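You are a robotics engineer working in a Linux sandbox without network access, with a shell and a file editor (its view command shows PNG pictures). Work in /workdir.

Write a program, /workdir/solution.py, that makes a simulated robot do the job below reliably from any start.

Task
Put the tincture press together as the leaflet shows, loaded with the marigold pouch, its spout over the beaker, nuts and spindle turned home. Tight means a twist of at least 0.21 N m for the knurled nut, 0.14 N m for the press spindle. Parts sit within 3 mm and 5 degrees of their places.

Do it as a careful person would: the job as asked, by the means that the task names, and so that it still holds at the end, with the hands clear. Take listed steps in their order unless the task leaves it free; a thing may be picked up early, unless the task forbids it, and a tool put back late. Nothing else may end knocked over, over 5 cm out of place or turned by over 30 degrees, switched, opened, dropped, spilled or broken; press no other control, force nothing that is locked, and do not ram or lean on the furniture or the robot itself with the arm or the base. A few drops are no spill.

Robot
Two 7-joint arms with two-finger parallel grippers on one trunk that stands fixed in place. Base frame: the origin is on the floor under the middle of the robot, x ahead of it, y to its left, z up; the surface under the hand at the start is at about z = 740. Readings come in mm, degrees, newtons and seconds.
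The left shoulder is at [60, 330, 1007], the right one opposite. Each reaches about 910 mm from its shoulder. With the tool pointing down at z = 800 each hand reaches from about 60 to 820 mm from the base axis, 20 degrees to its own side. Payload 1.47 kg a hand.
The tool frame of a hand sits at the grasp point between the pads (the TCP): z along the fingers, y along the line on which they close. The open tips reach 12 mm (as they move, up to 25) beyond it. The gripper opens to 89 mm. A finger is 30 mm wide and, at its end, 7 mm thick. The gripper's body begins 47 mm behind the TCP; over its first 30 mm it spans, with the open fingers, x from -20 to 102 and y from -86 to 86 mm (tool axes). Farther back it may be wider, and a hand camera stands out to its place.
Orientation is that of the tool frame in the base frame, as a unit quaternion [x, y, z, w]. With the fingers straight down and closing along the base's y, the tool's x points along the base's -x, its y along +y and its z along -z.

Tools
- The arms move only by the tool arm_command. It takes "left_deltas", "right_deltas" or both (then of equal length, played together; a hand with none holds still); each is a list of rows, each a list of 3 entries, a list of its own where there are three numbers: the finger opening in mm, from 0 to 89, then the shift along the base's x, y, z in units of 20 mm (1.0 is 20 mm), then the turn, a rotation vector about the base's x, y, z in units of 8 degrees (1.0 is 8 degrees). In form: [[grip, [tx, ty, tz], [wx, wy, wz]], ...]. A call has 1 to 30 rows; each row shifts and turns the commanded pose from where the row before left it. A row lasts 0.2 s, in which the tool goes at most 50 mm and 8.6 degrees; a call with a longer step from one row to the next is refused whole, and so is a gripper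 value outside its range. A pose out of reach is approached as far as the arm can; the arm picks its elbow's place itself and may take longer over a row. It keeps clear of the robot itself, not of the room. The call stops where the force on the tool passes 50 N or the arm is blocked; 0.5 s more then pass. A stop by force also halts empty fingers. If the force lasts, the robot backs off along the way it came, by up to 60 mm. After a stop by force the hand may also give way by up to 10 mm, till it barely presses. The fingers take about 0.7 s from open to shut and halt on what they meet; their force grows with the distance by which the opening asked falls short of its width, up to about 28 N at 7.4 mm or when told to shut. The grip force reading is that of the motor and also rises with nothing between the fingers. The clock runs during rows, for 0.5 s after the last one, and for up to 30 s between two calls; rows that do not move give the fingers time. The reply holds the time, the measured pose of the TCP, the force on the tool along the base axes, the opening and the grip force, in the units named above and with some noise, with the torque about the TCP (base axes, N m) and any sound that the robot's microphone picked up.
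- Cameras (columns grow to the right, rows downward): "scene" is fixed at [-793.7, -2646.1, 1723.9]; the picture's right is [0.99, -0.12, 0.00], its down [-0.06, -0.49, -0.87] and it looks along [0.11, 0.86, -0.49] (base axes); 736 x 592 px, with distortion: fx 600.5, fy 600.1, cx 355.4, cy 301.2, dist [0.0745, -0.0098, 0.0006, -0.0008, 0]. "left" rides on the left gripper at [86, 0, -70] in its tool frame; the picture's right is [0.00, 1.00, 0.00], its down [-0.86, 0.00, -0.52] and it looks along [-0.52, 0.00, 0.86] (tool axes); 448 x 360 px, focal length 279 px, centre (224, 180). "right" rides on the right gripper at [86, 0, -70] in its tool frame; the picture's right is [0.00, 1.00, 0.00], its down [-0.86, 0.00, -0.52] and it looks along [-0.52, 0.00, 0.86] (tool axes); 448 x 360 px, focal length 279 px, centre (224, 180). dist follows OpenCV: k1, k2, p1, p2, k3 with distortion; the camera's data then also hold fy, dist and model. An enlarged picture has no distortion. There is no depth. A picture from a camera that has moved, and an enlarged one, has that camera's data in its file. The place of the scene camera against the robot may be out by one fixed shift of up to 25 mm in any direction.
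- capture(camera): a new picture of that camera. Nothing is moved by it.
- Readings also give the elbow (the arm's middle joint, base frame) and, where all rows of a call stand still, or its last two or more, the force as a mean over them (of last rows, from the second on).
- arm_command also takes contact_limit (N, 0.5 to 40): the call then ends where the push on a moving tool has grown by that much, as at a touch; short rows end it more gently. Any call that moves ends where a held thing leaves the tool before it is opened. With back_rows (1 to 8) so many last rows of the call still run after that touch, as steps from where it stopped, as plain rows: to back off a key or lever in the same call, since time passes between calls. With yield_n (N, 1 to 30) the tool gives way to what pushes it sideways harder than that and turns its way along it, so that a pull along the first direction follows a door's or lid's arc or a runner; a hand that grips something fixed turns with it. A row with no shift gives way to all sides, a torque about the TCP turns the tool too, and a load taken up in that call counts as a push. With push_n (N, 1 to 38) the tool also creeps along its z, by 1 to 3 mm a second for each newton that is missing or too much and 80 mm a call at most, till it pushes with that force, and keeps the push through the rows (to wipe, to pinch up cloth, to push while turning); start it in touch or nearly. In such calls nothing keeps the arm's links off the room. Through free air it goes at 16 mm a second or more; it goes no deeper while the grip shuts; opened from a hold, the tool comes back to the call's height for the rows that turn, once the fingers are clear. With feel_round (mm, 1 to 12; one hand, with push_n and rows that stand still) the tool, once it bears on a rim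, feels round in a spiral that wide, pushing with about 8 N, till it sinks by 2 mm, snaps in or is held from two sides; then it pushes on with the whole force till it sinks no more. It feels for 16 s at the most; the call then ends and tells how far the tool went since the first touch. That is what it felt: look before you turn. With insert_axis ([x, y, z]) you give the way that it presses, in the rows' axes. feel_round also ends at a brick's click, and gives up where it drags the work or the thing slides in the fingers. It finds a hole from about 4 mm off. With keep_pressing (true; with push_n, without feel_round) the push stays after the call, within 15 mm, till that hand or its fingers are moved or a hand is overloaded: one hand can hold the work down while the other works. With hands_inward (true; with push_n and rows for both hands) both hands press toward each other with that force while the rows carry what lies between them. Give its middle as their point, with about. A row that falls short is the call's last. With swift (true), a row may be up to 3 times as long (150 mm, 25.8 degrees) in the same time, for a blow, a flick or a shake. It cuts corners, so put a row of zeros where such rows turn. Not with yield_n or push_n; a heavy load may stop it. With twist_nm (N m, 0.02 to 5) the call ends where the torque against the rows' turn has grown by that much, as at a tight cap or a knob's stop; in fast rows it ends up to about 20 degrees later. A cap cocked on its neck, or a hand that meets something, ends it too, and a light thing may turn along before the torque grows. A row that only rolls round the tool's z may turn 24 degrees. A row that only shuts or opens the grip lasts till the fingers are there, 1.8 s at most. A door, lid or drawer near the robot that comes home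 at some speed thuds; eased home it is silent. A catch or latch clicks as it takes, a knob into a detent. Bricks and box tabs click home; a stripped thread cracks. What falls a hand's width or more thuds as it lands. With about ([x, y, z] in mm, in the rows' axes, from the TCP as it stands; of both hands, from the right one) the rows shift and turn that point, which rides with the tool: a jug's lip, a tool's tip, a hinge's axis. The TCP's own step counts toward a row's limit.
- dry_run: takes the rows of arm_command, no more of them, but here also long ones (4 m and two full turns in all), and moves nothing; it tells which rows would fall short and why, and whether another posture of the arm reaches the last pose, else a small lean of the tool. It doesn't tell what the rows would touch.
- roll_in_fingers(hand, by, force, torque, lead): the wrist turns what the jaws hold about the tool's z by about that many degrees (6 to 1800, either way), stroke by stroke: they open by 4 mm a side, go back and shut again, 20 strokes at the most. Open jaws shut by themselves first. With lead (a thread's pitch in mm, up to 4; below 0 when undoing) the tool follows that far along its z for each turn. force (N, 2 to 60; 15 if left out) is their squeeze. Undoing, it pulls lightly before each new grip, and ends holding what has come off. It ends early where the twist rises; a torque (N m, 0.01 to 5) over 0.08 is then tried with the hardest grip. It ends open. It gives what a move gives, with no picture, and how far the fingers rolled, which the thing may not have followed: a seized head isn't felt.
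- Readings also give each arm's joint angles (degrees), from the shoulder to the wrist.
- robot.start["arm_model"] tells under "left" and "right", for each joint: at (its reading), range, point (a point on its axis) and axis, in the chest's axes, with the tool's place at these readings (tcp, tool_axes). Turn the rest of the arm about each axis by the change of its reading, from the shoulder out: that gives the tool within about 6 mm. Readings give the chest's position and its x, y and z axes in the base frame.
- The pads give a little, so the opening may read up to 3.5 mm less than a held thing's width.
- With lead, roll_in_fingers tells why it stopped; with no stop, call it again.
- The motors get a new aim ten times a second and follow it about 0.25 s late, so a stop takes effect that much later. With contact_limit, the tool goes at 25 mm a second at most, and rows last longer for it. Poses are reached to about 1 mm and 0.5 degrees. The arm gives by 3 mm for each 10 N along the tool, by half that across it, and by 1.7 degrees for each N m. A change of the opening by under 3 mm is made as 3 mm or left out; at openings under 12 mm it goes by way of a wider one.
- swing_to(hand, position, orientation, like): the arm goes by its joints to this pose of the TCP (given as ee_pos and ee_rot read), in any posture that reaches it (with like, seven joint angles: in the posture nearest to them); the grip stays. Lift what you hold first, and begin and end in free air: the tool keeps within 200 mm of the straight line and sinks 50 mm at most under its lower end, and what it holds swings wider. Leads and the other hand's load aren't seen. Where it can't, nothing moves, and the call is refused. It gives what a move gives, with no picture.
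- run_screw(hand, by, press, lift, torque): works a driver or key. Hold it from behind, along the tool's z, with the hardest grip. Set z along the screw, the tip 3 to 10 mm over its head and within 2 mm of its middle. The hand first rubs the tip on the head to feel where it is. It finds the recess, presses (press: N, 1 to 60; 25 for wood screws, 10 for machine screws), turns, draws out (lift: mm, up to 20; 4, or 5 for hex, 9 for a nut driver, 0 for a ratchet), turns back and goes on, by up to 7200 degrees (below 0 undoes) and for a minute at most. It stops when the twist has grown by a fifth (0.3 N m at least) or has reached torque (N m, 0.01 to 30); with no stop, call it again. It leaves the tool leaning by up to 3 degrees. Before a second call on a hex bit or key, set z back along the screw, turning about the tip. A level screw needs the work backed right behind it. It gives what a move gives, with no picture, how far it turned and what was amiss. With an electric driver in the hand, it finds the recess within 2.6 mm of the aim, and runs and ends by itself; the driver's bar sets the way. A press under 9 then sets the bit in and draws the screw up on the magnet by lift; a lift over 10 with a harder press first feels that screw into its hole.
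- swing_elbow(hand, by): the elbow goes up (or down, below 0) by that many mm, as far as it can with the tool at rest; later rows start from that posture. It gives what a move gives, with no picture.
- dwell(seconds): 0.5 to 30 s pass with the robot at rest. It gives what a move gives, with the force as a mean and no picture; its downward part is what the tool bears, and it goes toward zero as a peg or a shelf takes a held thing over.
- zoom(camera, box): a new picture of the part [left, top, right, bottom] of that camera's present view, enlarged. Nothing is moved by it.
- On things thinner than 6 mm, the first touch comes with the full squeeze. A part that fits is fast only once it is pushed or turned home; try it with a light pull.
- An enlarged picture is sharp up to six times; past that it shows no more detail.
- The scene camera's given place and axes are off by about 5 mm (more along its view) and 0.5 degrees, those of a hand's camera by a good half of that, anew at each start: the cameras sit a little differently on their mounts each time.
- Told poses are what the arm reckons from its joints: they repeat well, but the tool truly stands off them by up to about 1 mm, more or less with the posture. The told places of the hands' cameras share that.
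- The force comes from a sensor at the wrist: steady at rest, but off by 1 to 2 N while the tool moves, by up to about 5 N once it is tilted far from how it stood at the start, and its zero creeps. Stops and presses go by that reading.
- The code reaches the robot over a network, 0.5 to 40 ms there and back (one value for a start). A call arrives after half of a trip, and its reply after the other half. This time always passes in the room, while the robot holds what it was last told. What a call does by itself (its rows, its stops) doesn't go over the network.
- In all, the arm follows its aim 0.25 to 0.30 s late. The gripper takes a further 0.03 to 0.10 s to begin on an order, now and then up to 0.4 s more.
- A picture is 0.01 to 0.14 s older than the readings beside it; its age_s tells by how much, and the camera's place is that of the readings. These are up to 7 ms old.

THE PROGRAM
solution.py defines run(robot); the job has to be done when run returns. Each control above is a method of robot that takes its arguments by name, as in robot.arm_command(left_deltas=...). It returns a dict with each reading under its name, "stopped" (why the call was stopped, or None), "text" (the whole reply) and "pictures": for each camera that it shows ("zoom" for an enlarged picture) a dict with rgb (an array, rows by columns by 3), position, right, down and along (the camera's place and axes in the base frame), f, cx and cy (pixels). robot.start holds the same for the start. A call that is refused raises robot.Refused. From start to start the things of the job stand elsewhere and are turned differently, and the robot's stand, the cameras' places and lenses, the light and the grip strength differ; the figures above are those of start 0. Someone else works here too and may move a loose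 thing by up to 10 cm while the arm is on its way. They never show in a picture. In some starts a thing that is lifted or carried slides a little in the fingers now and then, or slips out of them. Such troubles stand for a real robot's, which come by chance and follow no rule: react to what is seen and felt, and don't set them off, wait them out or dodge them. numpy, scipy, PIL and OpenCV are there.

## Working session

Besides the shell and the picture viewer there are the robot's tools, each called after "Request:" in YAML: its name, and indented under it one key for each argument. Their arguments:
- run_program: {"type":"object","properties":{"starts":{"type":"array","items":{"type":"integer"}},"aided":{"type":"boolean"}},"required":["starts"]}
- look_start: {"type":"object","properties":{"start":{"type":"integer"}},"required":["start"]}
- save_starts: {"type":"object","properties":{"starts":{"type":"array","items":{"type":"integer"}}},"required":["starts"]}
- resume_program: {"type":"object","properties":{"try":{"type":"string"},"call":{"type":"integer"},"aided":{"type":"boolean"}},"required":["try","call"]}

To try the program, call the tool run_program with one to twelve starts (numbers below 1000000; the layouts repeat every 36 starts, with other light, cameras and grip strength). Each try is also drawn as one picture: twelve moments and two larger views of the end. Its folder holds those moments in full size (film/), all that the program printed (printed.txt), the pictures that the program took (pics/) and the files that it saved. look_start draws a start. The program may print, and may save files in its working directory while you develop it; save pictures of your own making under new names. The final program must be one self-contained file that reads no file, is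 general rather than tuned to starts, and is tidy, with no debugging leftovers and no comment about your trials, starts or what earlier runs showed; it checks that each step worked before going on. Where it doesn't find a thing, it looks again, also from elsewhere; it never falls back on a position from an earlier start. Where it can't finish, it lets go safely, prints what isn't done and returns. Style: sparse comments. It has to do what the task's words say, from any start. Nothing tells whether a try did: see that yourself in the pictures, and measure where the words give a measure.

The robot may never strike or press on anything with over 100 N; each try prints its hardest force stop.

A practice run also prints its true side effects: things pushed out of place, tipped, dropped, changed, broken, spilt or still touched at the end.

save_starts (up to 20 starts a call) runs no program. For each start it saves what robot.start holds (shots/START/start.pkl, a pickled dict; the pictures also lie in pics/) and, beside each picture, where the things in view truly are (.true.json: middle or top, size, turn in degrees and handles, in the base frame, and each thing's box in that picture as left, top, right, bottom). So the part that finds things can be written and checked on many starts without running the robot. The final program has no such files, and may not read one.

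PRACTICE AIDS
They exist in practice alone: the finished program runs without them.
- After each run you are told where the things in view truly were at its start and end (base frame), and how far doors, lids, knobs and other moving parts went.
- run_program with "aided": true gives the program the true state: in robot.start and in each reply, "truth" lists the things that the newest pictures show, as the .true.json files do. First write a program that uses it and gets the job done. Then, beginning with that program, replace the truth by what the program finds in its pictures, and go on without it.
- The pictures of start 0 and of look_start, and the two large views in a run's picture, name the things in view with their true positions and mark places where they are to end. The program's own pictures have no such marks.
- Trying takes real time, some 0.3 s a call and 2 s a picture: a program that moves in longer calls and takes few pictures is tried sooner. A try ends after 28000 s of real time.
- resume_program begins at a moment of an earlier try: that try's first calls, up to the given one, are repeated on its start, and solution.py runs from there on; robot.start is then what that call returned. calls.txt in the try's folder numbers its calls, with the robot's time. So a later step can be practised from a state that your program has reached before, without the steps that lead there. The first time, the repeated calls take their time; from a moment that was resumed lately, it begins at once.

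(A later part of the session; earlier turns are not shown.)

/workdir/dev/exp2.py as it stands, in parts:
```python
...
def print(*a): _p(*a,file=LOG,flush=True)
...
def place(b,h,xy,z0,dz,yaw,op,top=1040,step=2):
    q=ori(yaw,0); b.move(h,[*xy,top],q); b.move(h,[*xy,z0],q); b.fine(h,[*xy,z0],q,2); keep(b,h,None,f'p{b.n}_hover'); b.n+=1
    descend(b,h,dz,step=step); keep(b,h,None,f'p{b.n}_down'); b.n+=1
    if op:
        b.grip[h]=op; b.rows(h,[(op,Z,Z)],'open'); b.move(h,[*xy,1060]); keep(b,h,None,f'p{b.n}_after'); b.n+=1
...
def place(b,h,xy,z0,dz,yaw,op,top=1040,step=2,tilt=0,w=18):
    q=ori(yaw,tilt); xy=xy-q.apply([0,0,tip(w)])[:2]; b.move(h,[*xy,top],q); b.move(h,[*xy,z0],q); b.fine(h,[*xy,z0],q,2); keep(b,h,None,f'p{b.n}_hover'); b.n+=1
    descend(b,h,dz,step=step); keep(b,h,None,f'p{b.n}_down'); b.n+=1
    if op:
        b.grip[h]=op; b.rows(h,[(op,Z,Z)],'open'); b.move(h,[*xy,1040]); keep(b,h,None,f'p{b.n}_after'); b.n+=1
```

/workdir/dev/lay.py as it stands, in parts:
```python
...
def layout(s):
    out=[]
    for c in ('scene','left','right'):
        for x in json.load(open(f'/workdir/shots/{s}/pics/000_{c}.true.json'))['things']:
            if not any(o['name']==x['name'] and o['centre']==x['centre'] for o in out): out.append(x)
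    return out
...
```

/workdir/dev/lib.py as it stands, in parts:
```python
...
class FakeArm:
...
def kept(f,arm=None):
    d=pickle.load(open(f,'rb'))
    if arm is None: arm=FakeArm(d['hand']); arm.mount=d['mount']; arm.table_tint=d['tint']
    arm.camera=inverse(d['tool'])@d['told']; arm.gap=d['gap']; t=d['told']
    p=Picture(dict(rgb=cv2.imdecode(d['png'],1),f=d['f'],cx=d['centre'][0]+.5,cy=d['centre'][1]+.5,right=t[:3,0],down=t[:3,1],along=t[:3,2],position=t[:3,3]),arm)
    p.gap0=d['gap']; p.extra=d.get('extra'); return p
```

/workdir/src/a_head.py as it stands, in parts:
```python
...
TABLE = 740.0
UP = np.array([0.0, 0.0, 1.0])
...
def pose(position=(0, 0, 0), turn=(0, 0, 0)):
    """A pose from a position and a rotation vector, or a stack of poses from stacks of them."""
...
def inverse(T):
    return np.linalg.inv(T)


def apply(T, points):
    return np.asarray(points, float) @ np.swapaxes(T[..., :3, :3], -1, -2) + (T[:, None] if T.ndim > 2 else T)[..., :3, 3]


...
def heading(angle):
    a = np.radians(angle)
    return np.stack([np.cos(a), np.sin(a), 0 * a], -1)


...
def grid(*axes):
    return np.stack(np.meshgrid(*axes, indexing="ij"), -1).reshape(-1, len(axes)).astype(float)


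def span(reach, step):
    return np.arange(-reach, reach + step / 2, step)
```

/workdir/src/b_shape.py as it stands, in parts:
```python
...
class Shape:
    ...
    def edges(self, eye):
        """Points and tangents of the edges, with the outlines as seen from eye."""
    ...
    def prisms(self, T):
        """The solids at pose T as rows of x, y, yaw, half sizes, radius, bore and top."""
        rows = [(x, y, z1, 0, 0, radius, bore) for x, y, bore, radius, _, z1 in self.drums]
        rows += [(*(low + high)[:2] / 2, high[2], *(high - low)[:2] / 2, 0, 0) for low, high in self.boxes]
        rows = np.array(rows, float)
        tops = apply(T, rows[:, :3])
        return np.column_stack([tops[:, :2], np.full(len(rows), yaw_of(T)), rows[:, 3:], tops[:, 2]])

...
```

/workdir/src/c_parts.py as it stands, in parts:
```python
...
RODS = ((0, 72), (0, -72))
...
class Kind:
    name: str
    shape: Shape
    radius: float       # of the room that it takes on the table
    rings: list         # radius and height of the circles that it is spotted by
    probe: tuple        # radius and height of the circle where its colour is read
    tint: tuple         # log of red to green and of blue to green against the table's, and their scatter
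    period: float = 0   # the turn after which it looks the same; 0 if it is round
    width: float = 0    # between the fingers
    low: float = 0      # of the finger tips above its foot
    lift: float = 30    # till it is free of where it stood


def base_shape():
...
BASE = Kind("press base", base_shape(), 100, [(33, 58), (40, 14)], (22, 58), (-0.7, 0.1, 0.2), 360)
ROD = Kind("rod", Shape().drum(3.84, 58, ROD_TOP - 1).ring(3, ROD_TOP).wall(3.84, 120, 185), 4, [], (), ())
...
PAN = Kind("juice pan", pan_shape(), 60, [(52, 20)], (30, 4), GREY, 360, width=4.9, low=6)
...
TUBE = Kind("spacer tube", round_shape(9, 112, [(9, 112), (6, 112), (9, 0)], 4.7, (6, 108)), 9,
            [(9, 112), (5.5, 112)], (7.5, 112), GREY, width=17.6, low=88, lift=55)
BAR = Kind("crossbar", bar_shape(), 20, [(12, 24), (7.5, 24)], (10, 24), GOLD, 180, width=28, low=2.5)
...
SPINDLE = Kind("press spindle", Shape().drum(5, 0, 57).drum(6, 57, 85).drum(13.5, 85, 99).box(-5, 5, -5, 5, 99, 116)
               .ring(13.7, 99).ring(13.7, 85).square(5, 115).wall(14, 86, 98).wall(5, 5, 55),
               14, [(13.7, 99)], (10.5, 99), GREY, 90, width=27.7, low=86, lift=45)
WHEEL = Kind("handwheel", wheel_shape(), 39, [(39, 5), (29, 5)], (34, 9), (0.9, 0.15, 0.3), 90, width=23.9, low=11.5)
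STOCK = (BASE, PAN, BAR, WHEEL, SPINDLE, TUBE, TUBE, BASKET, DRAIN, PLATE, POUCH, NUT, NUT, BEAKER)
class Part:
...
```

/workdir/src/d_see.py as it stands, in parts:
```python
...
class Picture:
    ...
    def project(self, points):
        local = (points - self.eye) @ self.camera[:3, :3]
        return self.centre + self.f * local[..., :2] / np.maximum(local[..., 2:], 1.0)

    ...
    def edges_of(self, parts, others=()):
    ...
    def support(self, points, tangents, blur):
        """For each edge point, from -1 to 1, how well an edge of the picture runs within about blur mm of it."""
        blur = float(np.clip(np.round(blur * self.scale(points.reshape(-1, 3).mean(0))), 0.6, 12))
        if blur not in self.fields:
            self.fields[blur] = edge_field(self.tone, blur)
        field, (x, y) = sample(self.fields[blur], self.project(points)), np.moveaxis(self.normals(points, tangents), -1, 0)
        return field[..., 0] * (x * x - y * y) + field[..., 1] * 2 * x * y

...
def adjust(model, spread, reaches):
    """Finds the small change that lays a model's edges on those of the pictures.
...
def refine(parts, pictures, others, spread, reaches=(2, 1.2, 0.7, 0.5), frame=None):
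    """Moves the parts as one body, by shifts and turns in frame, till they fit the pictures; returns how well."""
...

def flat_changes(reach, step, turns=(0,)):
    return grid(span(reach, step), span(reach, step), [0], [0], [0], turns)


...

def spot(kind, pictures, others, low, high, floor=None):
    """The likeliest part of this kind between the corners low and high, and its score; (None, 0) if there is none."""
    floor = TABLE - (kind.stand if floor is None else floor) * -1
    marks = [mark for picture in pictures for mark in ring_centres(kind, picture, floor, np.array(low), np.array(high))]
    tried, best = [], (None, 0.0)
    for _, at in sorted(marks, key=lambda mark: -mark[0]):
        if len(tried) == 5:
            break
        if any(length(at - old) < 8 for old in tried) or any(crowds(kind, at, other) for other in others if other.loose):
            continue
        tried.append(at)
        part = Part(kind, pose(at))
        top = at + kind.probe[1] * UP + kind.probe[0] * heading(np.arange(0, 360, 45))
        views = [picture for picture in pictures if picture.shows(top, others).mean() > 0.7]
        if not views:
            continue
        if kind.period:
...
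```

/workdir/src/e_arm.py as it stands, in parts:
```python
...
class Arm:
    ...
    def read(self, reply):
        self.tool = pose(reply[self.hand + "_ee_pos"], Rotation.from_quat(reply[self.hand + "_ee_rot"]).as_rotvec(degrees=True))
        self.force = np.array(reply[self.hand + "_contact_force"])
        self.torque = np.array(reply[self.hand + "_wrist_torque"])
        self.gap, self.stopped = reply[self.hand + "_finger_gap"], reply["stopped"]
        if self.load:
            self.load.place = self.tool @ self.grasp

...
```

Request:
run_program:
  starts: [8,11,12,17,20,23,24,26,31,32,33,34]
  aided: true

```text
start 8: the program ran to its end; ended at 60 s after 94 calls; force stops 0; side effects: none; picture: runs/024_start8/film.png
truly, at the start (base frame, mm): small beaker middle [620.0, -76.0, 759.0], turned 1.0 degrees; juice pan middle [682.0, 520.0, 750.0], turned -12.0 degrees; drain plate middle [667.0, 274.0, 746.0], turned -111.0 degrees; press basket middle [671.0, 367.0, 771.0], turned 69.0 degrees; marigold pouch middle [465.0, 444.0, 761.0], turned -83.0 degrees; pressing plate middle [540.0, 269.0, 752.0], turned 80.0 degrees; spacer tube middle [688.0, -55.0, 804.0], turned -90.0 degrees; spacer tube middle [688.0, -110.0, 804.0], turned -90.0 degrees; crossbar middle [746.0, -281.0, 752.0], turned 10.0 degrees; handwheel middle [504.0, -128.0, 750.0], turned -49.0 degrees; knurled nut middle [480.0, 17.0, 748.0], turned 98.0 degrees; knurled nut middle [490.0, 160.0, 748.0], turned 29.0 degrees; press spindle middle [688.0, -180.0, 802.0], turned -90.0 degrees; press base middle [626.0, 120.0, 846.0], turned -90.0 degrees
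truly, at the end (base frame, mm): small beaker middle [620.0, -76.0, 759.0], turned 1.0 degrees; juice pan middle [682.0, 520.0, 750.0], turned -12.0 degrees; drain plate middle [667.0, 274.0, 746.0], turned -111.0 degrees; press basket middle [671.0, 367.0, 771.0], turned 69.0 degrees; marigold pouch middle [465.0, 444.0, 761.0], turned -83.0 degrees; pressing plate middle [540.0, 269.0, 752.0], turned 80.0 degrees; spacer tube middle [688.0, -55.0, 804.0], turned -90.0 degrees; spacer tube middle [688.0, -110.0, 804.0], turned -90.0 degrees; crossbar middle [746.0, -281.0, 752.0], turned 10.0 degrees; handwheel middle [504.0, -128.0, 750.0], turned -49.0 degrees; knurled nut middle [480.0, 17.0, 748.0], turned 98.0 degrees; knurled nut middle [490.0, 160.0, 748.0], turned 29.0 degrees; press spindle middle [688.0, -180.0, 802.0], turned -90.0 degrees

start 11: the program ran to its end; ended at 62 s after 94 calls; force stops 0; side effects: none; picture: runs/024_start11/film.png
truly, at the start (base frame, mm): small beaker middle [755.0, -285.0, 759.0], turned -120.0 degrees; juice pan middle [518.0, 147.0, 750.0], turned -176.0 degrees; drain plate middle [486.0, 18.0, 746.0], turned 158.0 degrees; press basket middle [782.0, 345.0, 771.0], turned 57.0 degrees; marigold pouch middle [675.0, 164.0, 761.0], turned -159.0 degrees; pressing plate middle [767.0, -127.0, 752.0], turned 114.0 degrees; spacer tube middle [688.0, -255.0, 804.0], turned -90.0 degrees; spacer tube middle [688.0, -310.0, 804.0], turned -90.0 degrees; crossbar middle [615.0, -392.0, 752.0], turned 94.0 degrees; handwheel middle [489.0, -352.0, 750.0], turned 36.0 degrees; knurled nut middle [459.0, -226.0, 748.0], turned -18.0 degrees; knurled nut middle [878.0, -250.0, 748.0], turned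 -156.0 degrees; press spindle middle [688.0, -380.0, 802.0], turned -90.0 degrees; press base middle [626.0, -80.0, 846.0], turned -90.0 degrees
truly, at the end (base frame, mm): small beaker middle [755.0, -285.0, 759.0], turned -120.0 degrees; juice pan middle [518.0, 147.0, 750.0], turned -176.0 degrees; drain plate middle [486.0, 18.0, 746.0], turned 158.0 degrees; press basket middle [782.0, 345.0, 771.0], turned 57.0 degrees; marigold pouch middle [675.0, 164.0, 761.0], turned -159.0 degrees; pressing plate middle [767.0, -127.0, 752.0], turned 114.0 degrees; spacer tube middle [688.0, -255.0, 804.0], turned -90.0 degrees; spacer tube middle [688.0, -310.0, 804.0], turned -90.0 degrees; crossbar middle [615.0, -392.0, 752.0], turned 94.0 degrees; handwheel middle [489.0, -352.0, 750.0], turned 36.0 degrees; knurled nut middle [459.0, -226.0, 748.0], turned -18.0 degrees; knurled nut middle [878.0, -250.0, 748.0], turned -156.0 degrees; press spindle middle [688.0, -380.0, 802.0], turned -90.0 degrees

start 12: the program ran to its end; ended at 63 s after 94 calls; force stops 0; side effects: none; picture: runs/024_start12/film.png
truly, at the start (base frame, mm): small beaker middle [411.0, 218.0, 759.0], turned -86.0 degrees; juice pan middle [361.0, 404.0, 750.0], turned -64.0 degrees; drain plate middle [566.0, 289.0, 746.0], turned -78.0 degrees; press basket middle [621.0, 112.0, 771.0], turned 133.0 degrees; marigold pouch middle [527.0, 411.0, 761.0], turned -106.0 degrees; pressing plate middle [342.0, -56.0, 752.0], turned -47.0 degrees; spacer tube middle [538.0, -105.0, 804.0], turned -90.0 degrees; spacer tube middle [538.0, -160.0, 804.0], turned -90.0 degrees; crossbar middle [444.0, -235.0, 752.0], turned 89.0 degrees; handwheel middle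 [317.0, -167.0, 750.0], turned 9.0 degrees; knurled nut middle [432.0, -91.0, 748.0], turned -144.0 degrees; knurled nut middle [598.0, -5.0, 748.0], turned -16.0 degrees; press spindle middle [538.0, -230.0, 802.0], turned -90.0 degrees; press base middle [476.0, 70.0, 846.0], turned -90.0 degrees; leaflet middle [807.0, 26.0, 873.0], turned -88.0 degrees
truly, at the end (base frame, mm): small beaker middle [411.0, 218.0, 759.0], turned -86.0 degrees; juice pan middle [361.0, 404.0, 750.0], turned -64.0 degrees; drain plate middle [566.0, 289.0, 746.0], turned -78.0 degrees; press basket middle [621.0, 112.0, 771.0], turned 133.0 degrees; marigold pouch middle [527.0, 411.0, 761.0], turned -106.0 degrees; pressing plate middle [342.0, -56.0, 752.0], turned -47.0 degrees; spacer tube middle [538.0, -105.0, 804.0], turned -90.0 degrees; spacer tube middle [538.0, -160.0, 804.0], turned -90.0 degrees; crossbar middle [444.0, -235.0, 752.0], turned 89.0 degrees; handwheel middle [317.0, -167.0, 750.0], turned 9.0 degrees; knurled nut middle [432.0, -91.0, 748.0], turned -144.0 degrees; knurled nut middle [598.0, -5.0, 748.0], turned -16.0 degrees; press spindle middle [538.0, -230.0, 802.0], turned -90.0 degrees

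start 17: the program ran to its end; ended at 61 s after 94 calls; force stops 0; side effects: none; picture: runs/024_start17/film.png
truly, at the start (base frame, mm): small beaker middle [439.0, -204.0, 759.0], turned 130.0 degrees; juice pan middle [538.0, 286.0, 750.0], turned 45.0 degrees; drain plate middle [712.0, -24.0, 746.0], turned 136.0 degrees; press basket middle [345.0, 233.0, 771.0], turned 148.0 degrees; marigold pouch middle [729.0, 103.0, 761.0], turned -134.0 degrees; pressing plate middle [423.0, 51.0, 752.0], turned -144.0 degrees; spacer tube middle [638.0, -155.0, 804.0], turned -90.0 degrees; spacer tube middle [638.0, -210.0, 804.0], turned -90.0 degrees; crossbar middle [543.0, -227.0, 752.0], turned -71.0 degrees; handwheel middle [438.0, -390.0, 750.0], turned 103.0 degrees; knurled nut middle [370.0, -85.0, 748.0], turned -142.0 degrees; knurled nut middle [766.0, -248.0, 748.0], turned 46.0 degrees; press spindle middle [638.0, -280.0, 802.0], turned -90.0 degrees; press base middle [576.0, 20.0, 846.0], turned -90.0 degrees
truly, at the end (base frame, mm): small beaker middle [439.0, -204.0, 759.0], turned 130.0 degrees; juice pan middle [538.0, 286.0, 750.0], turned 45.0 degrees; drain plate middle [712.0, -24.0, 746.0], turned 136.0 degrees; press basket middle [345.0, 233.0, 771.0], turned 148.0 degrees; marigold pouch middle [729.0, 103.0, 761.0], turned -134.0 degrees; pressing plate middle [423.0, 51.0, 752.0], turned -144.0 degrees; spacer tube middle [638.0, -155.0, 804.0], turned -90.0 degrees; spacer tube middle [638.0, -210.0, 804.0], turned -90.0 degrees; crossbar middle [543.0, -227.0, 752.0], turned -71.0 degrees; handwheel middle [438.0, -390.0, 750.0], turned 103.0 degrees; knurled nut middle [370.0, -85.0, 748.0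], turned -142.0 degrees; knurled nut middle [766.0, -248.0, 748.0], turned 46.0 degrees; press spindle middle [638.0, -280.0, 802.0], turned -90.0 degrees

start 20: the program ran to its end; ended at 61 s after 94 calls; force stops 0; side effects: none; picture: runs/024_start20/film.png
truly, at the start (base frame, mm): small beaker middle [669.0, 33.0, 759.0], turned 79.0 degrees; juice pan middle [421.0, 143.0, 750.0], turned 13.0 degrees; drain plate middle [705.0, 251.0, 746.0], turned 107.0 degrees; press basket middle [616.0, 124.0, 771.0], turned -32.0 degrees; marigold pouch middle [498.0, 284.0, 761.0], turned -52.0 degrees; pressing plate middle [676.0, -39.0, 752.0], turned -95.0 degrees; spacer tube middle [588.0, -255.0, 804.0], turned -90.0 degrees; spacer tube middle [588.0, -310.0, 804.0], turned -90.0 degrees; crossbar middle [422.0, -278.0, 752.0], turned -122.0 degrees; handwheel middle [457.0, -503.0, 750.0], turned 117.0 degrees; knurled nut middle [346.0, -66.0, 748.0], turned -104.0 degrees; knurled nut middle [688.0, -250.0, 748.0], turned 44.0 degrees; press spindle middle [588.0, -380.0, 802.0], turned -90.0 degrees; press base middle [526.0, -80.0, 846.0], turned -90.0 degrees; leaflet middle [863.0, -43.0, 873.0], turned -90.0 degrees
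truly, at the end (base frame, mm): small beaker middle [669.0, 33.0, 759.0], turned 79.0 degrees; juice pan middle [421.0, 143.0, 750.0], turned 13.0 degrees; drain plate middle [705.0, 251.0, 746.0], turned 107.0 degrees; press basket middle [616.0, 124.0, 771.0], turned -32.0 degrees; marigold pouch middle [498.0, 284.0, 761.0], turned -52.0 degrees; pressing plate middle [676.0, -39.0, 752.0], turned -95.0 degrees; spacer tube middle [588.0, -255.0, 804.0], turned -90.0 degrees; spacer tube middle [588.0, -310.0, 804.0], turned -90.0 degrees; crossbar middle [422.0, -278.0, 752.0], turned -122.0 degrees; handwheel middle [457.0, -503.0, 750.0], turned 117.0 degrees; knurled nut middle [346.0, -66.0, 748.0], turned -104.0 degrees; knurled nut middle [688.0, -250.0, 748.0], turned 44.0 degrees; press spindle middle [588.0, -380.0, 802.0], turned -90.0 degrees

start 23: the program ran to its end; ended at 60 s after 94 calls; force stops 0; side effects: none; picture: runs/024_start23/film.png
truly, at the start (base frame, mm): small beaker middle [552.0, 80.0, 759.0], turned -170.0 degrees; juice pan middle [557.0, 309.0, 750.0], turned 140.0 degrees; drain plate middle [818.0, -88.0, 746.0], turned -52.0 degrees; press basket middle [749.0, 223.0, 771.0], turned 13.0 degrees; marigold pouch middle [739.0, 462.0, 761.0], turned 42.0 degrees; pressing plate middle [766.0, 348.0, 752.0], turned 42.0 degrees; spacer tube middle [738.0, -155.0, 804.0], turned -90.0 degrees; spacer tube middle [738.0, -210.0, 804.0], turned -90.0 degrees; crossbar middle [649.0, -243.0, 752.0], turned -118.0 degrees; handwheel middle [480.0, -226.0, 750.0], turned 117.0 degrees; knurled nut middle [517.0, -121.0, 748.0], turned 19.0 degrees; knurled nut middle [507.0, -70.0, 748.0], turned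 -11.0 degrees; press spindle middle [738.0, -280.0, 802.0], turned -90.0 degrees; press base middle [676.0, 20.0, 846.0], turned -90.0 degrees
truly, at the end (base frame, mm): small beaker middle [552.0, 80.0, 759.0], turned -170.0 degrees; juice pan middle [557.0, 309.0, 750.0], turned 140.0 degrees; drain plate middle [818.0, -88.0, 746.0], turned -52.0 degrees; press basket middle [749.0, 223.0, 771.0], turned 13.0 degrees; marigold pouch middle [739.0, 462.0, 761.0], turned 42.0 degrees; pressing plate middle [766.0, 348.0, 752.0], turned 42.0 degrees; spacer tube middle [738.0, -155.0, 804.0], turned -90.0 degrees; spacer tube middle [738.0, -210.0, 804.0], turned -90.0 degrees; crossbar middle [649.0, -243.0, 752.0], turned -118.0 degrees; handwheel middle [480.0, -226.0, 750.0], turned 117.0 degrees; knurled nut middle [517.0, -121.0, 748.0], turned 19.0 degrees; knurled nut middle [507.0, -70.0, 748.0], turned -11.0 degrees; press spindle middle [738.0, -280.0, 802.0], turned -90.0 degrees

start 24: the program ran to its end; ended at 61 s after 94 calls; force stops 0; side effects: none; picture: runs/024_start24/film.png
truly, at the start (base frame, mm): small beaker middle [567.0, -111.0, 759.0], turned 13.0 degrees; juice pan middle [309.0, 275.0, 750.0], turned 0.0 degrees; drain plate middle [267.0, 101.0, 746.0], turned 7.0 degrees; press basket middle [530.0, 218.0, 771.0], turned -84.0 degrees; marigold pouch middle [489.0, 360.0, 761.0], turned -97.0 degrees; pressing plate middle [265.0, -35.0, 752.0], turned 43.0 degrees; spacer tube middle [488.0, -155.0, 804.0], turned -90.0 degrees; spacer tube middle [488.0, -210.0, 804.0], turned -90.0 degrees; crossbar middle [384.0, -309.0, 752.0], turned -107.0 degrees; handwheel middle [271.0, -283.0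, 750.0], turned -164.0 degrees; knurled nut middle [574.0, 17.0, 748.0], turned 160.0 degrees; knurled nut middle [301.0, -199.0, 748.0], turned -79.0 degrees; press spindle middle [488.0, -280.0, 802.0], turned -90.0 degrees; press base middle [426.0, 20.0, 846.0], turned -90.0 degrees; leaflet middle [731.0, 79.0, 873.0], turned -84.0 degrees
truly, at the end (base frame, mm): small beaker middle [567.0, -111.0, 759.0], turned 13.0 degrees; juice pan middle [309.0, 275.0, 750.0], turned 0.0 degrees; drain plate middle [267.0, 101.0, 746.0], turned 7.0 degrees; press basket middle [530.0, 218.0, 771.0], turned -84.0 degrees; marigold pouch middle [489.0, 360.0, 761.0], turned -97.0 degrees; pressing plate middle [265.0, -35.0, 752.0], turned 43.0 degrees; spacer tube middle [488.0, -155.0, 804.0], turned -90.0 degrees; spacer tube middle [488.0, -210.0, 804.0], turned -90.0 degrees; crossbar middle [384.0, -309.0, 752.0], turned -107.0 degrees; handwheel middle [271.0, -283.0, 750.0], turned -164.0 degrees; knurled nut middle [574.0, 17.0, 748.0], turned 160.0 degrees; knurled nut middle [301.0, -199.0, 748.0], turned -79.0 degrees; press spindle middle [488.0, -280.0, 802.0], turned -90.0 degrees

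start 26: the program ran to its end; ended at 63 s after 94 calls; force stops 0; side effects: none; picture: runs/024_start26/film.png
truly, at the start (base frame, mm): small beaker middle [347.0, -225.0, 759.0], turned -4.0 degrees; juice pan middle [396.0, 139.0, 750.0], turned -2.0 degrees; drain plate middle [727.0, 172.0, 746.0], turned -140.0 degrees; press basket middle [551.0, 207.0, 771.0], turned 98.0 degrees; marigold pouch middle [398.0, 275.0, 761.0], turned -75.0 degrees; pressing plate middle [610.0, 76.0, 752.0], turned -49.0 degrees; spacer tube middle [588.0, -255.0, 804.0], turned -90.0 degrees; spacer tube middle [588.0, -310.0, 804.0], turned -90.0 degrees; crossbar middle [482.0, -341.0, 752.0], turned -66.0 degrees; handwheel middle [343.0, -354.0, 750.0], turned 135.0 degrees; knurled nut middle [336.0, -57.0, 748.0], turned -139.0 degrees; knurled nut middle [483.0, -511.0, 748.0], turned -125.0 degrees; press spindle middle [588.0, -380.0, 802.0], turned -90.0 degrees; press base middle [526.0, -80.0, 846.0], turned -90.0 degrees; leaflet middle [804.0, -146.0, 873.0], turned -82.0 degrees
truly, at the end (base frame, mm): small beaker middle [347.0, -225.0, 759.0], turned -4.0 degrees; juice pan middle [396.0, 139.0, 750.0], turned -2.0 degrees; drain plate middle [727.0, 172.0, 746.0], turned -140.0 degrees; press basket middle [551.0, 207.0, 771.0], turned 98.0 degrees; marigold pouch middle [398.0, 275.0, 761.0], turned -75.0 degrees; pressing plate middle [610.0, 76.0, 752.0], turned -49.0 degrees; spacer tube middle [588.0, -255.0, 804.0], turned -90.0 degrees; spacer tube middle [588.0, -310.0, 804.0], turned -90.0 degrees; crossbar middle [482.0, -341.0, 752.0], turned -66.0 degrees; handwheel middle [343.0, -354.0, 750.0], turned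 135.0 degrees; knurled nut middle [336.0, -57.0, 748.0], turned -139.0 degrees; knurled nut middle [483.0, -511.0, 748.0], turned -125.0 degrees; press spindle middle [588.0, -380.0, 802.0], turned -90.0 degrees

start 31: the program ran to its end; ended at 63 s after 94 calls; force stops 0; side effects: none; picture: runs/024_start31/film.png
truly, at the start (base frame, mm): small beaker middle [515.0, -122.0, 759.0], turned 99.0 degrees; juice pan middle [600.0, 133.0, 750.0], turned 4.0 degrees; drain plate middle [747.0, 205.0, 746.0], turned -13.0 degrees; press basket middle [758.0, 71.0, 771.0], turned 12.0 degrees; marigold pouch middle [530.0, 335.0, 761.0], turned -122.0 degrees; pressing plate middle [479.0, 12.0, 752.0], turned 136.0 degrees; spacer tube middle [738.0, -255.0, 804.0], turned -90.0 degrees; spacer tube middle [738.0, -310.0, 804.0], turned -90.0 degrees; crossbar middle [757.0, -497.0, 752.0], turned -125.0 degrees; handwheel middle [577.0, -507.0, 750.0], turned -112.0 degrees; knurled nut middle [625.0, -306.0, 748.0], turned -152.0 degrees; knurled nut middle [862.0, -293.0, 748.0], turned -124.0 degrees; press spindle middle [738.0, -380.0, 802.0], turned -90.0 degrees; press base middle [676.0, -80.0, 846.0], turned -90.0 degrees
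truly, at the end (base frame, mm): small beaker middle [515.0, -122.0, 759.0], turned 99.0 degrees; juice pan middle [600.0, 133.0, 750.0], turned 4.0 degrees; drain plate middle [747.0, 205.0, 746.0], turned -13.0 degrees; press basket middle [758.0, 71.0, 771.0], turned 12.0 degrees; marigold pouch middle [530.0, 335.0, 761.0], turned -122.0 degrees; pressing plate middle [479.0, 12.0, 752.0], turned 136.0 degrees; spacer tube middle [738.0, -255.0, 804.0], turned -90.0 degrees; spacer tube middle [738.0, -310.0, 804.0], turned -90.0 degrees; crossbar middle [757.0, -497.0, 752.0], turned -125.0 degrees; handwheel middle [577.0, -507.0, 750.0], turned -112.0 degrees; knurled nut middle [625.0, -306.0, 748.0], turned -152.0 degrees; press spindle middle [738.0, -380.0, 802.0], turned -90.0 degrees

start 32: the program ran to its end; ended at 61 s after 94 calls; force stops 0; side effects: none; picture: runs/024_start32/film.png
truly, at the start (base frame, mm): small beaker middle [459.0, -46.0, 759.0], turned 54.0 degrees; juice pan middle [491.0, 576.0, 750.0], turned -150.0 degrees; drain plate middle [407.0, 263.0, 746.0], turned 141.0 degrees; press basket middle [721.0, 334.0, 771.0], turned 142.0 degrees; marigold pouch middle [727.0, 203.0, 761.0], turned -161.0 degrees; pressing plate middle [537.0, 427.0, 752.0], turned 120.0 degrees; spacer tube middle [638.0, -55.0, 804.0], turned -90.0 degrees; spacer tube middle [638.0, -110.0, 804.0], turned -90.0 degrees; crossbar middle [550.0, -135.0, 752.0], turned -79.0 degrees; handwheel middle [420.0, -220.0, 750.0], turned -156.0 degrees; knurled nut middle [526.0, -323.0, 748.0], turned -70.0 degrees; knurled nut middle [672.0, -301.0, 748.0], turned 90.0 degrees; press spindle middle [638.0, -180.0, 802.0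], turned -90.0 degrees; press base middle [576.0, 120.0, 846.0], turned -90.0 degrees
truly, at the end (base frame, mm): small beaker middle [459.0, -46.0, 759.0], turned 54.0 degrees; juice pan middle [491.0, 576.0, 750.0], turned -150.0 degrees; drain plate middle [407.0, 263.0, 746.0], turned 141.0 degrees; press basket middle [721.0, 334.0, 771.0], turned 142.0 degrees; marigold pouch middle [727.0, 203.0, 761.0], turned -161.0 degrees; pressing plate middle [537.0, 427.0, 752.0], turned 120.0 degrees; spacer tube middle [638.0, -55.0, 804.0], turned -90.0 degrees; spacer tube middle [638.0, -110.0, 804.0], turned -90.0 degrees; crossbar middle [550.0, -135.0, 752.0], turned -79.0 degrees; handwheel middle [420.0, -220.0, 750.0], turned -156.0 degrees; knurled nut middle [526.0, -323.0, 748.0], turned -70.0 degrees; knurled nut middle [672.0, -301.0, 748.0], turned 90.0 degrees; press spindle middle [638.0, -180.0, 802.0], turned -90.0 degrees

start 33: the program ran to its end; ended at 63 s after 94 calls; force stops 0; side effects: none; picture: runs/024_start33/film.png
truly, at the start (base frame, mm): small beaker middle [383.0, 103.0, 759.0], turned -164.0 degrees; juice pan middle [519.0, 420.0, 750.0], turned 104.0 degrees; drain plate middle [718.0, 246.0, 746.0], turned 140.0 degrees; press basket middle [722.0, 382.0, 771.0], turned -42.0 degrees; marigold pouch middle [700.0, 525.0, 761.0], turned -92.0 degrees; pressing plate middle [398.0, 249.0, 752.0], turned -80.0 degrees; spacer tube middle [638.0, -55.0, 804.0], turned -90.0 degrees; spacer tube middle [638.0, -110.0, 804.0], turned -90.0 degrees; crossbar middle [646.0, -12.0, 752.0], turned -176.0 degrees; handwheel middle [487.0, -112.0, 750.0], turned 105.0 degrees; knurled nut middle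 [450.0, 172.0, 748.0], turned 50.0 degrees; knurled nut middle [453.0, 85.0, 748.0], turned -175.0 degrees; press spindle middle [638.0, -180.0, 802.0], turned -90.0 degrees; press base middle [576.0, 120.0, 846.0], turned -90.0 degrees
truly, at the end (base frame, mm): small beaker middle [383.0, 103.0, 759.0], turned -164.0 degrees; juice pan middle [519.0, 420.0, 750.0], turned 104.0 degrees; drain plate middle [718.0, 246.0, 746.0], turned 140.0 degrees; press basket middle [722.0, 382.0, 771.0], turned -42.0 degrees; marigold pouch middle [700.0, 525.0, 761.0], turned -92.0 degrees; pressing plate middle [398.0, 249.0, 752.0], turned -80.0 degrees; spacer tube middle [638.0, -55.0, 804.0], turned -90.0 degrees; spacer tube middle [638.0, -110.0, 804.0], turned -90.0 degrees; crossbar middle [646.0, -12.0, 752.0], turned -176.0 degrees; handwheel middle [487.0, -112.0, 750.0], turned 105.0 degrees; knurled nut middle [450.0, 172.0, 748.0], turned 50.0 degrees; knurled nut middle [453.0, 85.0, 748.0], turned -175.0 degrees; press spindle middle [638.0, -180.0, 802.0], turned -90.0 degrees

start 34: the program ran to its end; ended at 60 s after 94 calls; force stops 0; side effects: none; picture: runs/024_start34/film.png
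truly, at the start (base frame, mm): small beaker middle [545.0, 211.0, 759.0], turned -77.0 degrees; juice pan middle [589.0, 430.0, 750.0], turned 96.0 degrees; drain plate middle [714.0, 303.0, 746.0], turned -82.0 degrees; press basket middle [726.0, 481.0, 771.0], turned -46.0 degrees; marigold pouch middle [854.0, 348.0, 761.0], turned -11.0 degrees; pressing plate middle [528.0, -12.0, 752.0], turned -28.0 degrees; spacer tube middle [738.0, -55.0, 804.0], turned -90.0 degrees; spacer tube middle [738.0, -110.0, 804.0], turned -90.0 degrees; crossbar middle [571.0, -201.0, 752.0], turned 173.0 degrees; handwheel middle [552.0, -338.0, 750.0], turned -135.0 degrees; knurled nut middle [684.0, -257.0, 748.0], turned 84.0 degrees; knurled nut middle [541.0, 292.0, 748.0], turned -45.0 degrees; press spindle middle [738.0, -180.0, 802.0], turned -90.0 degrees; press base middle [676.0, 120.0, 846.0], turned -90.0 degrees
truly, at the end (base frame, mm): small beaker middle [545.0, 211.0, 759.0], turned -77.0 degrees; juice pan middle [589.0, 430.0, 750.0], turned 96.0 degrees; drain plate middle [714.0, 303.0, 746.0], turned -82.0 degrees; press basket middle [726.0, 481.0, 771.0], turned -46.0 degrees; marigold pouch middle [854.0, 348.0, 761.0], turned -11.0 degrees; pressing plate middle [528.0, -12.0, 752.0], turned -28.0 degrees; spacer tube middle [738.0, -55.0, 804.0], turned -90.0 degrees; spacer tube middle [738.0, -110.0, 804.0], turned -90.0 degrees; crossbar middle [571.0, -201.0, 752.0], turned 173.0 degrees; handwheel middle [552.0, -338.0, 750.0], turned -135.0 degrees; knurled nut middle [684.0, -257.0, 748.0], turned 84.0 degrees; knurled nut middle [541.0, 292.0, 748.0], turned -45.0 degrees; press spindle middle [738.0, -180.0, 802.0], turned -90.0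 degrees
```

```bash
cd /workdir && tail -3 runs/024_start8/log.txt | cut -c1-700; grep -h REACH runs/024*/log.txt | cut -c1-200; grep -h "left" runs/024_start31/log.txt | cut -c1-110 | head -7
python - <<'E'
s=open('src/d_see.py').read()
s=s.replace('''def flat_changes(''','''def calibrate(arm, finger_views, press=(), press_views=()):
    """Corrects the camera's place on the hand from pictures of the fingers and, if given, of the press."""
    def remounted(picture, change):
        return picture.camera @ inverse(pose(change[..., :3], change[..., 3:6])) @ inverse(picture.camera)

    def fingers(picture):
        points, tangents = picture.fingers.edges(picture.eye)
        points, tangents = apply(picture.tool, points), tangents @ picture.tool[:3, :3].T
        inside = picture.inside(picture.project(points))
        return points[inside], tangents[inside]

    def shifted(change):
        return press[0].place @ pose(change[6:9], change[9] * UP) @ inverse(press[0].place)

    def model(_):
        for picture in finger_views:
            points, tangents = fingers(picture)
            yield picture, lambda c, view=picture, p=points: apply(remounted(view, c), p), tangents
        for picture in press_views:
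            points, tangents = picture.edges_of(press)
            yield picture, lambda c, view=picture, p=points: apply(remounted(view, c) @ shifted(c), p), tangents

    if not press:
        changes, rating = grid(span(7, 1), span(7, 1), span(12, 2), [0], [0], [0]), 0
        for picture in finger_views:
            points, tangents = fingers(picture)
            rating += picture.support(apply(remounted(picture, changes), points[::2]), tangents[::2], 0.4).sum(1)
        arm.mount = pose(changes[rating.argmax(), :3])
    spread = [2, 2, 3, 0.3, 0.3, 0.3] + [3, 3, 3, 1] * bool(press)
    change, agree = adjust(model, spread, (3, 2, 1.2, 0.8, 0.5, 0.4, 0.4)[0 if press else 2:])
    arm.mount = arm.mount @ pose(change[:3], change[3:6])
    if press:
        motion = shifted(change)
        for part in press:
            part.place = motion @ part.place
    return agree


def flat_changes(''')
s=s.replace("def spot(kind, pictures, others, low, high, floor=None):","def spot(kind, pictures, others, low, high, floor):")
s=s.replace("    floor = TABLE - (kind.stand if floor is None else floor) * -1\n","")
s=s.replace("for other in others if other.loose)","for other in others)")
open('src/d_see.py','w').write(s)
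s=open('src/c_parts.py').read()
s=s.replace("    lift: float = 30    # till it is free of where it stood\n","    lift: float = 30    # till it is free of where it stood\n    stand: float = 0    # of its foot above the table, in the rack\n")
s=s.replace("low=88, lift=55)","low=88, lift=55, stand=8)").replace("low=86, lift=45)","low=86, lift=45, stand=4)")
open('src/c_parts.py','w').write(s)
E
cat > src/f_plan.py <<'E'
# ---------------------------------------------------------------- room to move

def gaps(balls, prisms, give=0.0):
    """The distance from each ball (x, y, z, radius) to each upright prism, whose top is taken lower by give."""
    x, y, yaw, half_x, half_y, radius, bore, top = prisms.T.astype(np.float32)
    balls = balls.astype(np.float32)[..., None]
    dx, dy = balls[..., 0, :] - x, balls[..., 1, :] - y
    cos, sin = np.cos(np.radians(yaw)), np.sin(np.radians(yaw))
    across = np.hypot(np.maximum(abs(dx * cos + dy * sin) - half_x, 0), np.maximum(abs(dy * cos - dx * sin) - half_y, 0))
    across = np.maximum(np.maximum(across - radius, bore - across), 0)
    return np.hypot(across, np.maximum(balls[..., 2, :] - top + give, 0)) - balls[..., 3, :]


E
cat > dev/data.py <<'E'
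from lib import *
from lay import layout
import time
RUNS=sorted(glob.glob('/workdir/runs/024_start*'),key=lambda r:int(r.split('start')[-1]))
NAME={'small beaker':'beaker'}
def truth_parts(s):
    out=[]; L=layout(s%36); K={k.name:k for k in STOCK}
    for t in L:
        k=K.get(NAME.get(t['name'],t['name']))
        if not k or k is BASE: continue
        at=np.array([*t['centre'][:2],t['foot_top_z'][0]]); yaw=t['yaw']
        if k is PAN: yaw+=90; at=at+10.3*heading(yaw)
        if k is BAR: yaw+=90
        out.append(Part(k,pose(at,yaw*UP)))
        if k is SPINDLE: out.append(Part(BASE,pose((at[0]-30,at[1]+300,740))))
    return out
def rods_of(base): return [Part(ROD,base.place@pose((*at,0)),True) for at in RODS]
def load(run):
    D={}
    for h in('left','right'):
        a=FakeArm(h); D[h]=dict(arm=a,F=[kept(f,a) for f in sorted(glob.glob(f'{run}/{h}_f*.pkl'))],S=[kept(f,a) for f in sorted(glob.glob(f'{run}/{h}_s*.pkl'))],V=[kept(f,a) for f in sorted(glob.glob(f'{run}/{h}_v*.pkl'))])
    return D
def vec(T): return np.r_[T[:3,3],Rotation.from_matrix(T[:3,:3]).as_rotvec(degrees=True)]
E
cat > /tmp/c.py <<'E'
import sys; sys.path.insert(0,'/workdir/dev')
from data import *
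M={}
for run in RUNS:
    s=int(run.split('start')[-1]); D=load(run)
    for h,d in D.items():
        a=d['arm']; t=time.time(); ag=calibrate(a,d['F']); m0=a.mount.copy(); t1=time.time()-t
        base=[p for p in truth_parts(s) if p.kind is BASE][0]; b0=base.place.copy(); press=[base]+rods_of(base)
        ag2=calibrate(a,d['F'],press,d['V'][:6]); m1=a.mount.copy(); b1=base.place.copy()
        rods=rods_of(base); e=[]
        for r in rods:
            r0=r.at.copy(); refine([r],d['V'][6:],press[:1],(1,1,0,0,0,0),(1.2,.7,.5)); e.append((r.at-r0)[:2])
        print(s,h[0],round(ag,2),vec(m0),round(ag2,2),vec(inverse(m0)@m1),'base',vec(inverse(b0)@b1)[[0,1,2,5]],'rods',*e,round(t1,1),round(time.time()-t,1))
        calibrate(a,d['F'],press,d['V']); M[s,h]=(a.mount,base.place)
pickle.dump(M,open('/workdir/dev/m24.pkl','wb'))
E
python /tmp/c.py
```

```text
[93 60s rt63] {'stopped': None, 'text': 'every row is in reach', 'every row is in reach': ''}
[94 60s rt64] {'stopped': None, 'text': 'left hand would fall short: row 2 (row 2: the arm is stretched; short by 140.0 mm and 0.0 degrees; no clear posture reaches the last pose from here)', 'left hand would fall short': 'row 2 (row 2: the arm is stretched; short by 140.0 mm and 0.0 degrees; no clear posture reaches the last pose from here)'}
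[94 60s rt64] done
[17 14s rt13] left [ 410.4  389.5 1129.7] [-16.1, -47.5, 1.7, 140.3, 10.4, 57.5, -18.0] [-112.9, 278.9, 1244.4
[23 16s rt18] left [ 691.1  389.8 1130.2] [-14.3, 7.9, 8.6, 92.9, 2.8, 48.6, -7.5] [151.0, 345.0, 1290.1] (arr
[29 18s rt21] left [ 691.1  129.2 1129.8] [7.4, 15.4, 15.9, 82.8, -18.7, 54.4, 28.8] [183.3, 299.1, 1276.1] (a
[35 21s rt24] left [ 410.5  130.  1129.5] [12.0, -36.7, 19.7, 131.7, -4.5, 56.4, 32.3] [-75.9, 341.0, 1271.0] 
[36 25s rt26] left 50 [ 650.7   -5.  1119.9] [19.0, 38.4, 1.0, 45.3, 28.8, 86.3, -71.9] [271.1, 255.9, 1204.0]
[40 29s rt30] left 50 [ 616.2  -60.2 1120. ] [57.3, 41.6, -28.3, 43.6, -9.5, 85.1, 65.0] [205.0, 150.9, 1196.0
[44 33s rt34] left 0 [ 659.9  -50.  1120.2] [40.1, 24.8, -10.6, 71.6, 5.7, 53.0, -2.8] [196.1, 227.9, 1251.0] 
8 l 0.99 [ 2.4  -1.73 -0.23  0.08  0.14  0.08] 0.85 [-0.06  0.09 -0.04  0.05  0.04  0.01] base [0.07 0.2  0.62 0.24] rods [-0.16 -0.14] [-0.15  0.11] 0.2 0.4
8 r 0.83 [ 0.97 -2.09 -1.57 -0.02 -0.12 -0.16] 0.81 [ 0.1   0.06 -0.04  0.03 -0.05 -0.  ] base [-0.12 -0.28  0.45 -0.19] rods [-0.06 -0.33] [ 0.41 -0.49] 0.2 0.4
11 l 0.97 [ 1.45 -2.92  3.74  0.09  0.21 -0.2 ] 0.87 [-0.11 -0.28  0.14 -0.17  0.05 -0.01] base [-0.62  0.77  1.29  0.06] rods [-0.08 -0.3 ] [-0.08  0.02] 0.3 0.5
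11 r 0.95 [-1.99 -0.36 -4.51  0.05 -0.02  0.13] 0.85 [-0.1   0.4  -0.26  0.22  0.08  0.04] base [-0.62 -0.75 -0.71 -0.06] rods [-0.53  0.29] [-0.46  0.22] 0.2 0.4
12 l 1.0 [-0.45 -0.96  0.69 -0.1   0.06  0.  ] 0.89 [-0.21 -0.54  0.19 -0.31  0.1  -0.01] base [-0.21  0.99  0.43  0.05] rods [ 0.37 -0.07] [ 0.37 -0.14] 0.2 0.4
12 r 0.98 [-2.97 -1.1  -1.67 -0.05 -0.31 -0.18] 0.86 [-0.41 -0.14  0.05 -0.1   0.21  0.01] base [-0.39  1.36  0.16  0.12] rods [-0.46  0.26] [-0.49  0.01] 0.2 0.4
17 l 0.99 [ 1.92 -0.25 -2.86  0.05  0.1   0.1 ] 0.86 [ 0.42 -0.55  0.23 -0.31 -0.18  0.03] base [ 0.36 -0.34  0.07 -0.  ] rods [0.38 0.18] [ 0.34 -0.06] 0.3 0.5
17 r 0.99 [-0.52  0.66 -5.97  0.04 -0.02  0.04] 0.91 [ 0.15  0.4  -0.12  0.2  -0.06  0.01] base [ 0.65  0.28  0.94 -0.06] rods [-0.02  0.42] [0.01 0.31] 0.2 0.4
20 l 1.0 [-0.74 -1.11 -5.07  0.07  0.17  0.15] 0.91 [ 0.32 -0.44  0.14 -0.24 -0.15  0.01] base [0.47 0.14 0.19 0.09] rods [ 0.5  -0.04] [ 0.4  -0.21] 0.2 0.4
20 r 1.0 [ 1.01 -0.36 -2.13 -0.    0.02 -0.26] 0.89 [-0.14  0.06 -0.02  0.03  0.07 -0.01] base [0.32 0.72 0.99 0.  ] rods [ 0.15 -0.1 ] [0.15 0.15] 0.2 0.4
23 l 1.0 [ 1.32 -0.04 -5.19 -0.02 -0.05 -0.15] 0.89 [ 0.25 -0.64  0.22 -0.33 -0.12 -0.  ] base [0.57 0.19 0.02 0.08] rods [0.   0.03] [ 0.02 -0.2 ] 0.2 0.4
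23 r 0.99 [ 1.52 -1.02  3.5  -0.03  0.15  0.11] 0.87 [ 0.25 -0.24  0.11 -0.12 -0.14 -0.02] base [ 1.46 -0.78 -0.07 -0.1 ] rods [-0.21  0.01] [-0.11 -0.25] 0.2 0.4
24 l 1.0 [ 1.99  1.77 -1.08  0.13  0.07 -0.37] 0.85 [ 0.08 -0.42  0.13 -0.23 -0.04 -0.02] base [0.17 0.29 0.14 0.12] rods [-0.01  0.02] [0.02 0.21] 0.2 0.4
24 r 1.0 [-4.1   1.04  1.52  0.06 -0.27 -0.29] 0.87 [-0.03  0.14 -0.05  0.08  0.01 -0.01] base [-0.46  1.12  0.52  0.14] rods [-0.2  -0.19] [-0.22  0.08] 0.2 0.4
26 l 0.99 [ 2.11  1.12  3.73 -0.01  0.21 -0.08] 0.87 [-0.28  0.13 -0.04  0.07  0.13 -0.02] base [-0.28  0.22  0.43  0.11] rods [0.39 0.2 ] [0.29 0.07] 0.2 0.4
26 r 0.98 [ 0.97 -2.01  0.59 -0.03 -0.08 -0.27] 0.91 [-0.09 -0.46  0.16 -0.26  0.04 -0.01] base [ 1.57 -0.63  1.99  0.07] rods [ 0.27 -0.01] [0.17 0.04] 0.2 0.4
31 l 0.98 [-2.88  3.64  0.14  0.    0.18 -0.08] 0.87 [ 0.35 -0.48  0.14 -0.25 -0.17 -0.  ] base [ 0.04 -1.24  0.43 -0.2 ] rods [ 0.41 -0.27] [ 0.59 -0.23] 0.2 0.4
31 r 0.84 [ 2.39 -2.09 -6.85  0.07  0.01  0.32] 0.78 [ 0.45 -0.23  0.1  -0.13 -0.18  0.06] base [ 0.62 -1.96  1.38 -0.21] rods [ 0.22 -0.42] [0.15 0.15] 0.2 0.4
32 l 0.74 [0.73 0.   8.62 0.1  0.14 0.11] 0.78 [ 0.55 -0.15 -0.11 -0.08 -0.29  0.04] base [ 0.26 -0.07  0.56 -0.02] rods [-0.17 -0.1 ] [-0.05 -0.1 ] 0.2 0.4
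32 r 0.97 [ 2.71  0.46 -0.28  0.07  0.03 -0.03] 0.89 [-0.29 -0.3   0.11 -0.17  0.14 -0.02] base [ 0.86 -0.31  1.16  0.06] rods [-0.23 -0.05] [-0.1   0.14] 0.2 0.4
33 l 0.97 [ 0.96  0.45  5.58  0.07  0.04 -0.16] 0.89 [-0.08 -0.35  0.15 -0.21  0.04  0.  ] base [0.24 0.43 0.53 0.05] rods [-0.03  0.22] [0.03 0.17] 0.2 0.4
33 r 0.9 [-0.36  2.1  -3.03  0.11 -0.11  0.14] 0.8 [-0.14 -0.06 -0.02 -0.03  0.07  0.01] base [-0.05  0.39 -0.15  0.02] rods [-0.12 -0.08] [ 0.1  -0.31] 0.2 0.4
34 l 0.99 [ 2.65 -1.26  0.49  0.02  0.08  0.1 ] 0.91 [-0.06  0.12 -0.03  0.05  0.03  0.01] base [-0.36  0.8   0.47  0.08] rods [ 0.21 -0.09] [0.13 0.09] 0.2 0.4
34 r 1.0 [ 0.63 -0.25 -0.95  0.17 -0.13 -0.02] 0.86 [-0.72  0.36 -0.18  0.19  0.35 -0.03] base [-0.93  1.13  0.34  0.04] rods [-0.24 -0.42] [-0.23 -0.17] 0.2 0.6
```

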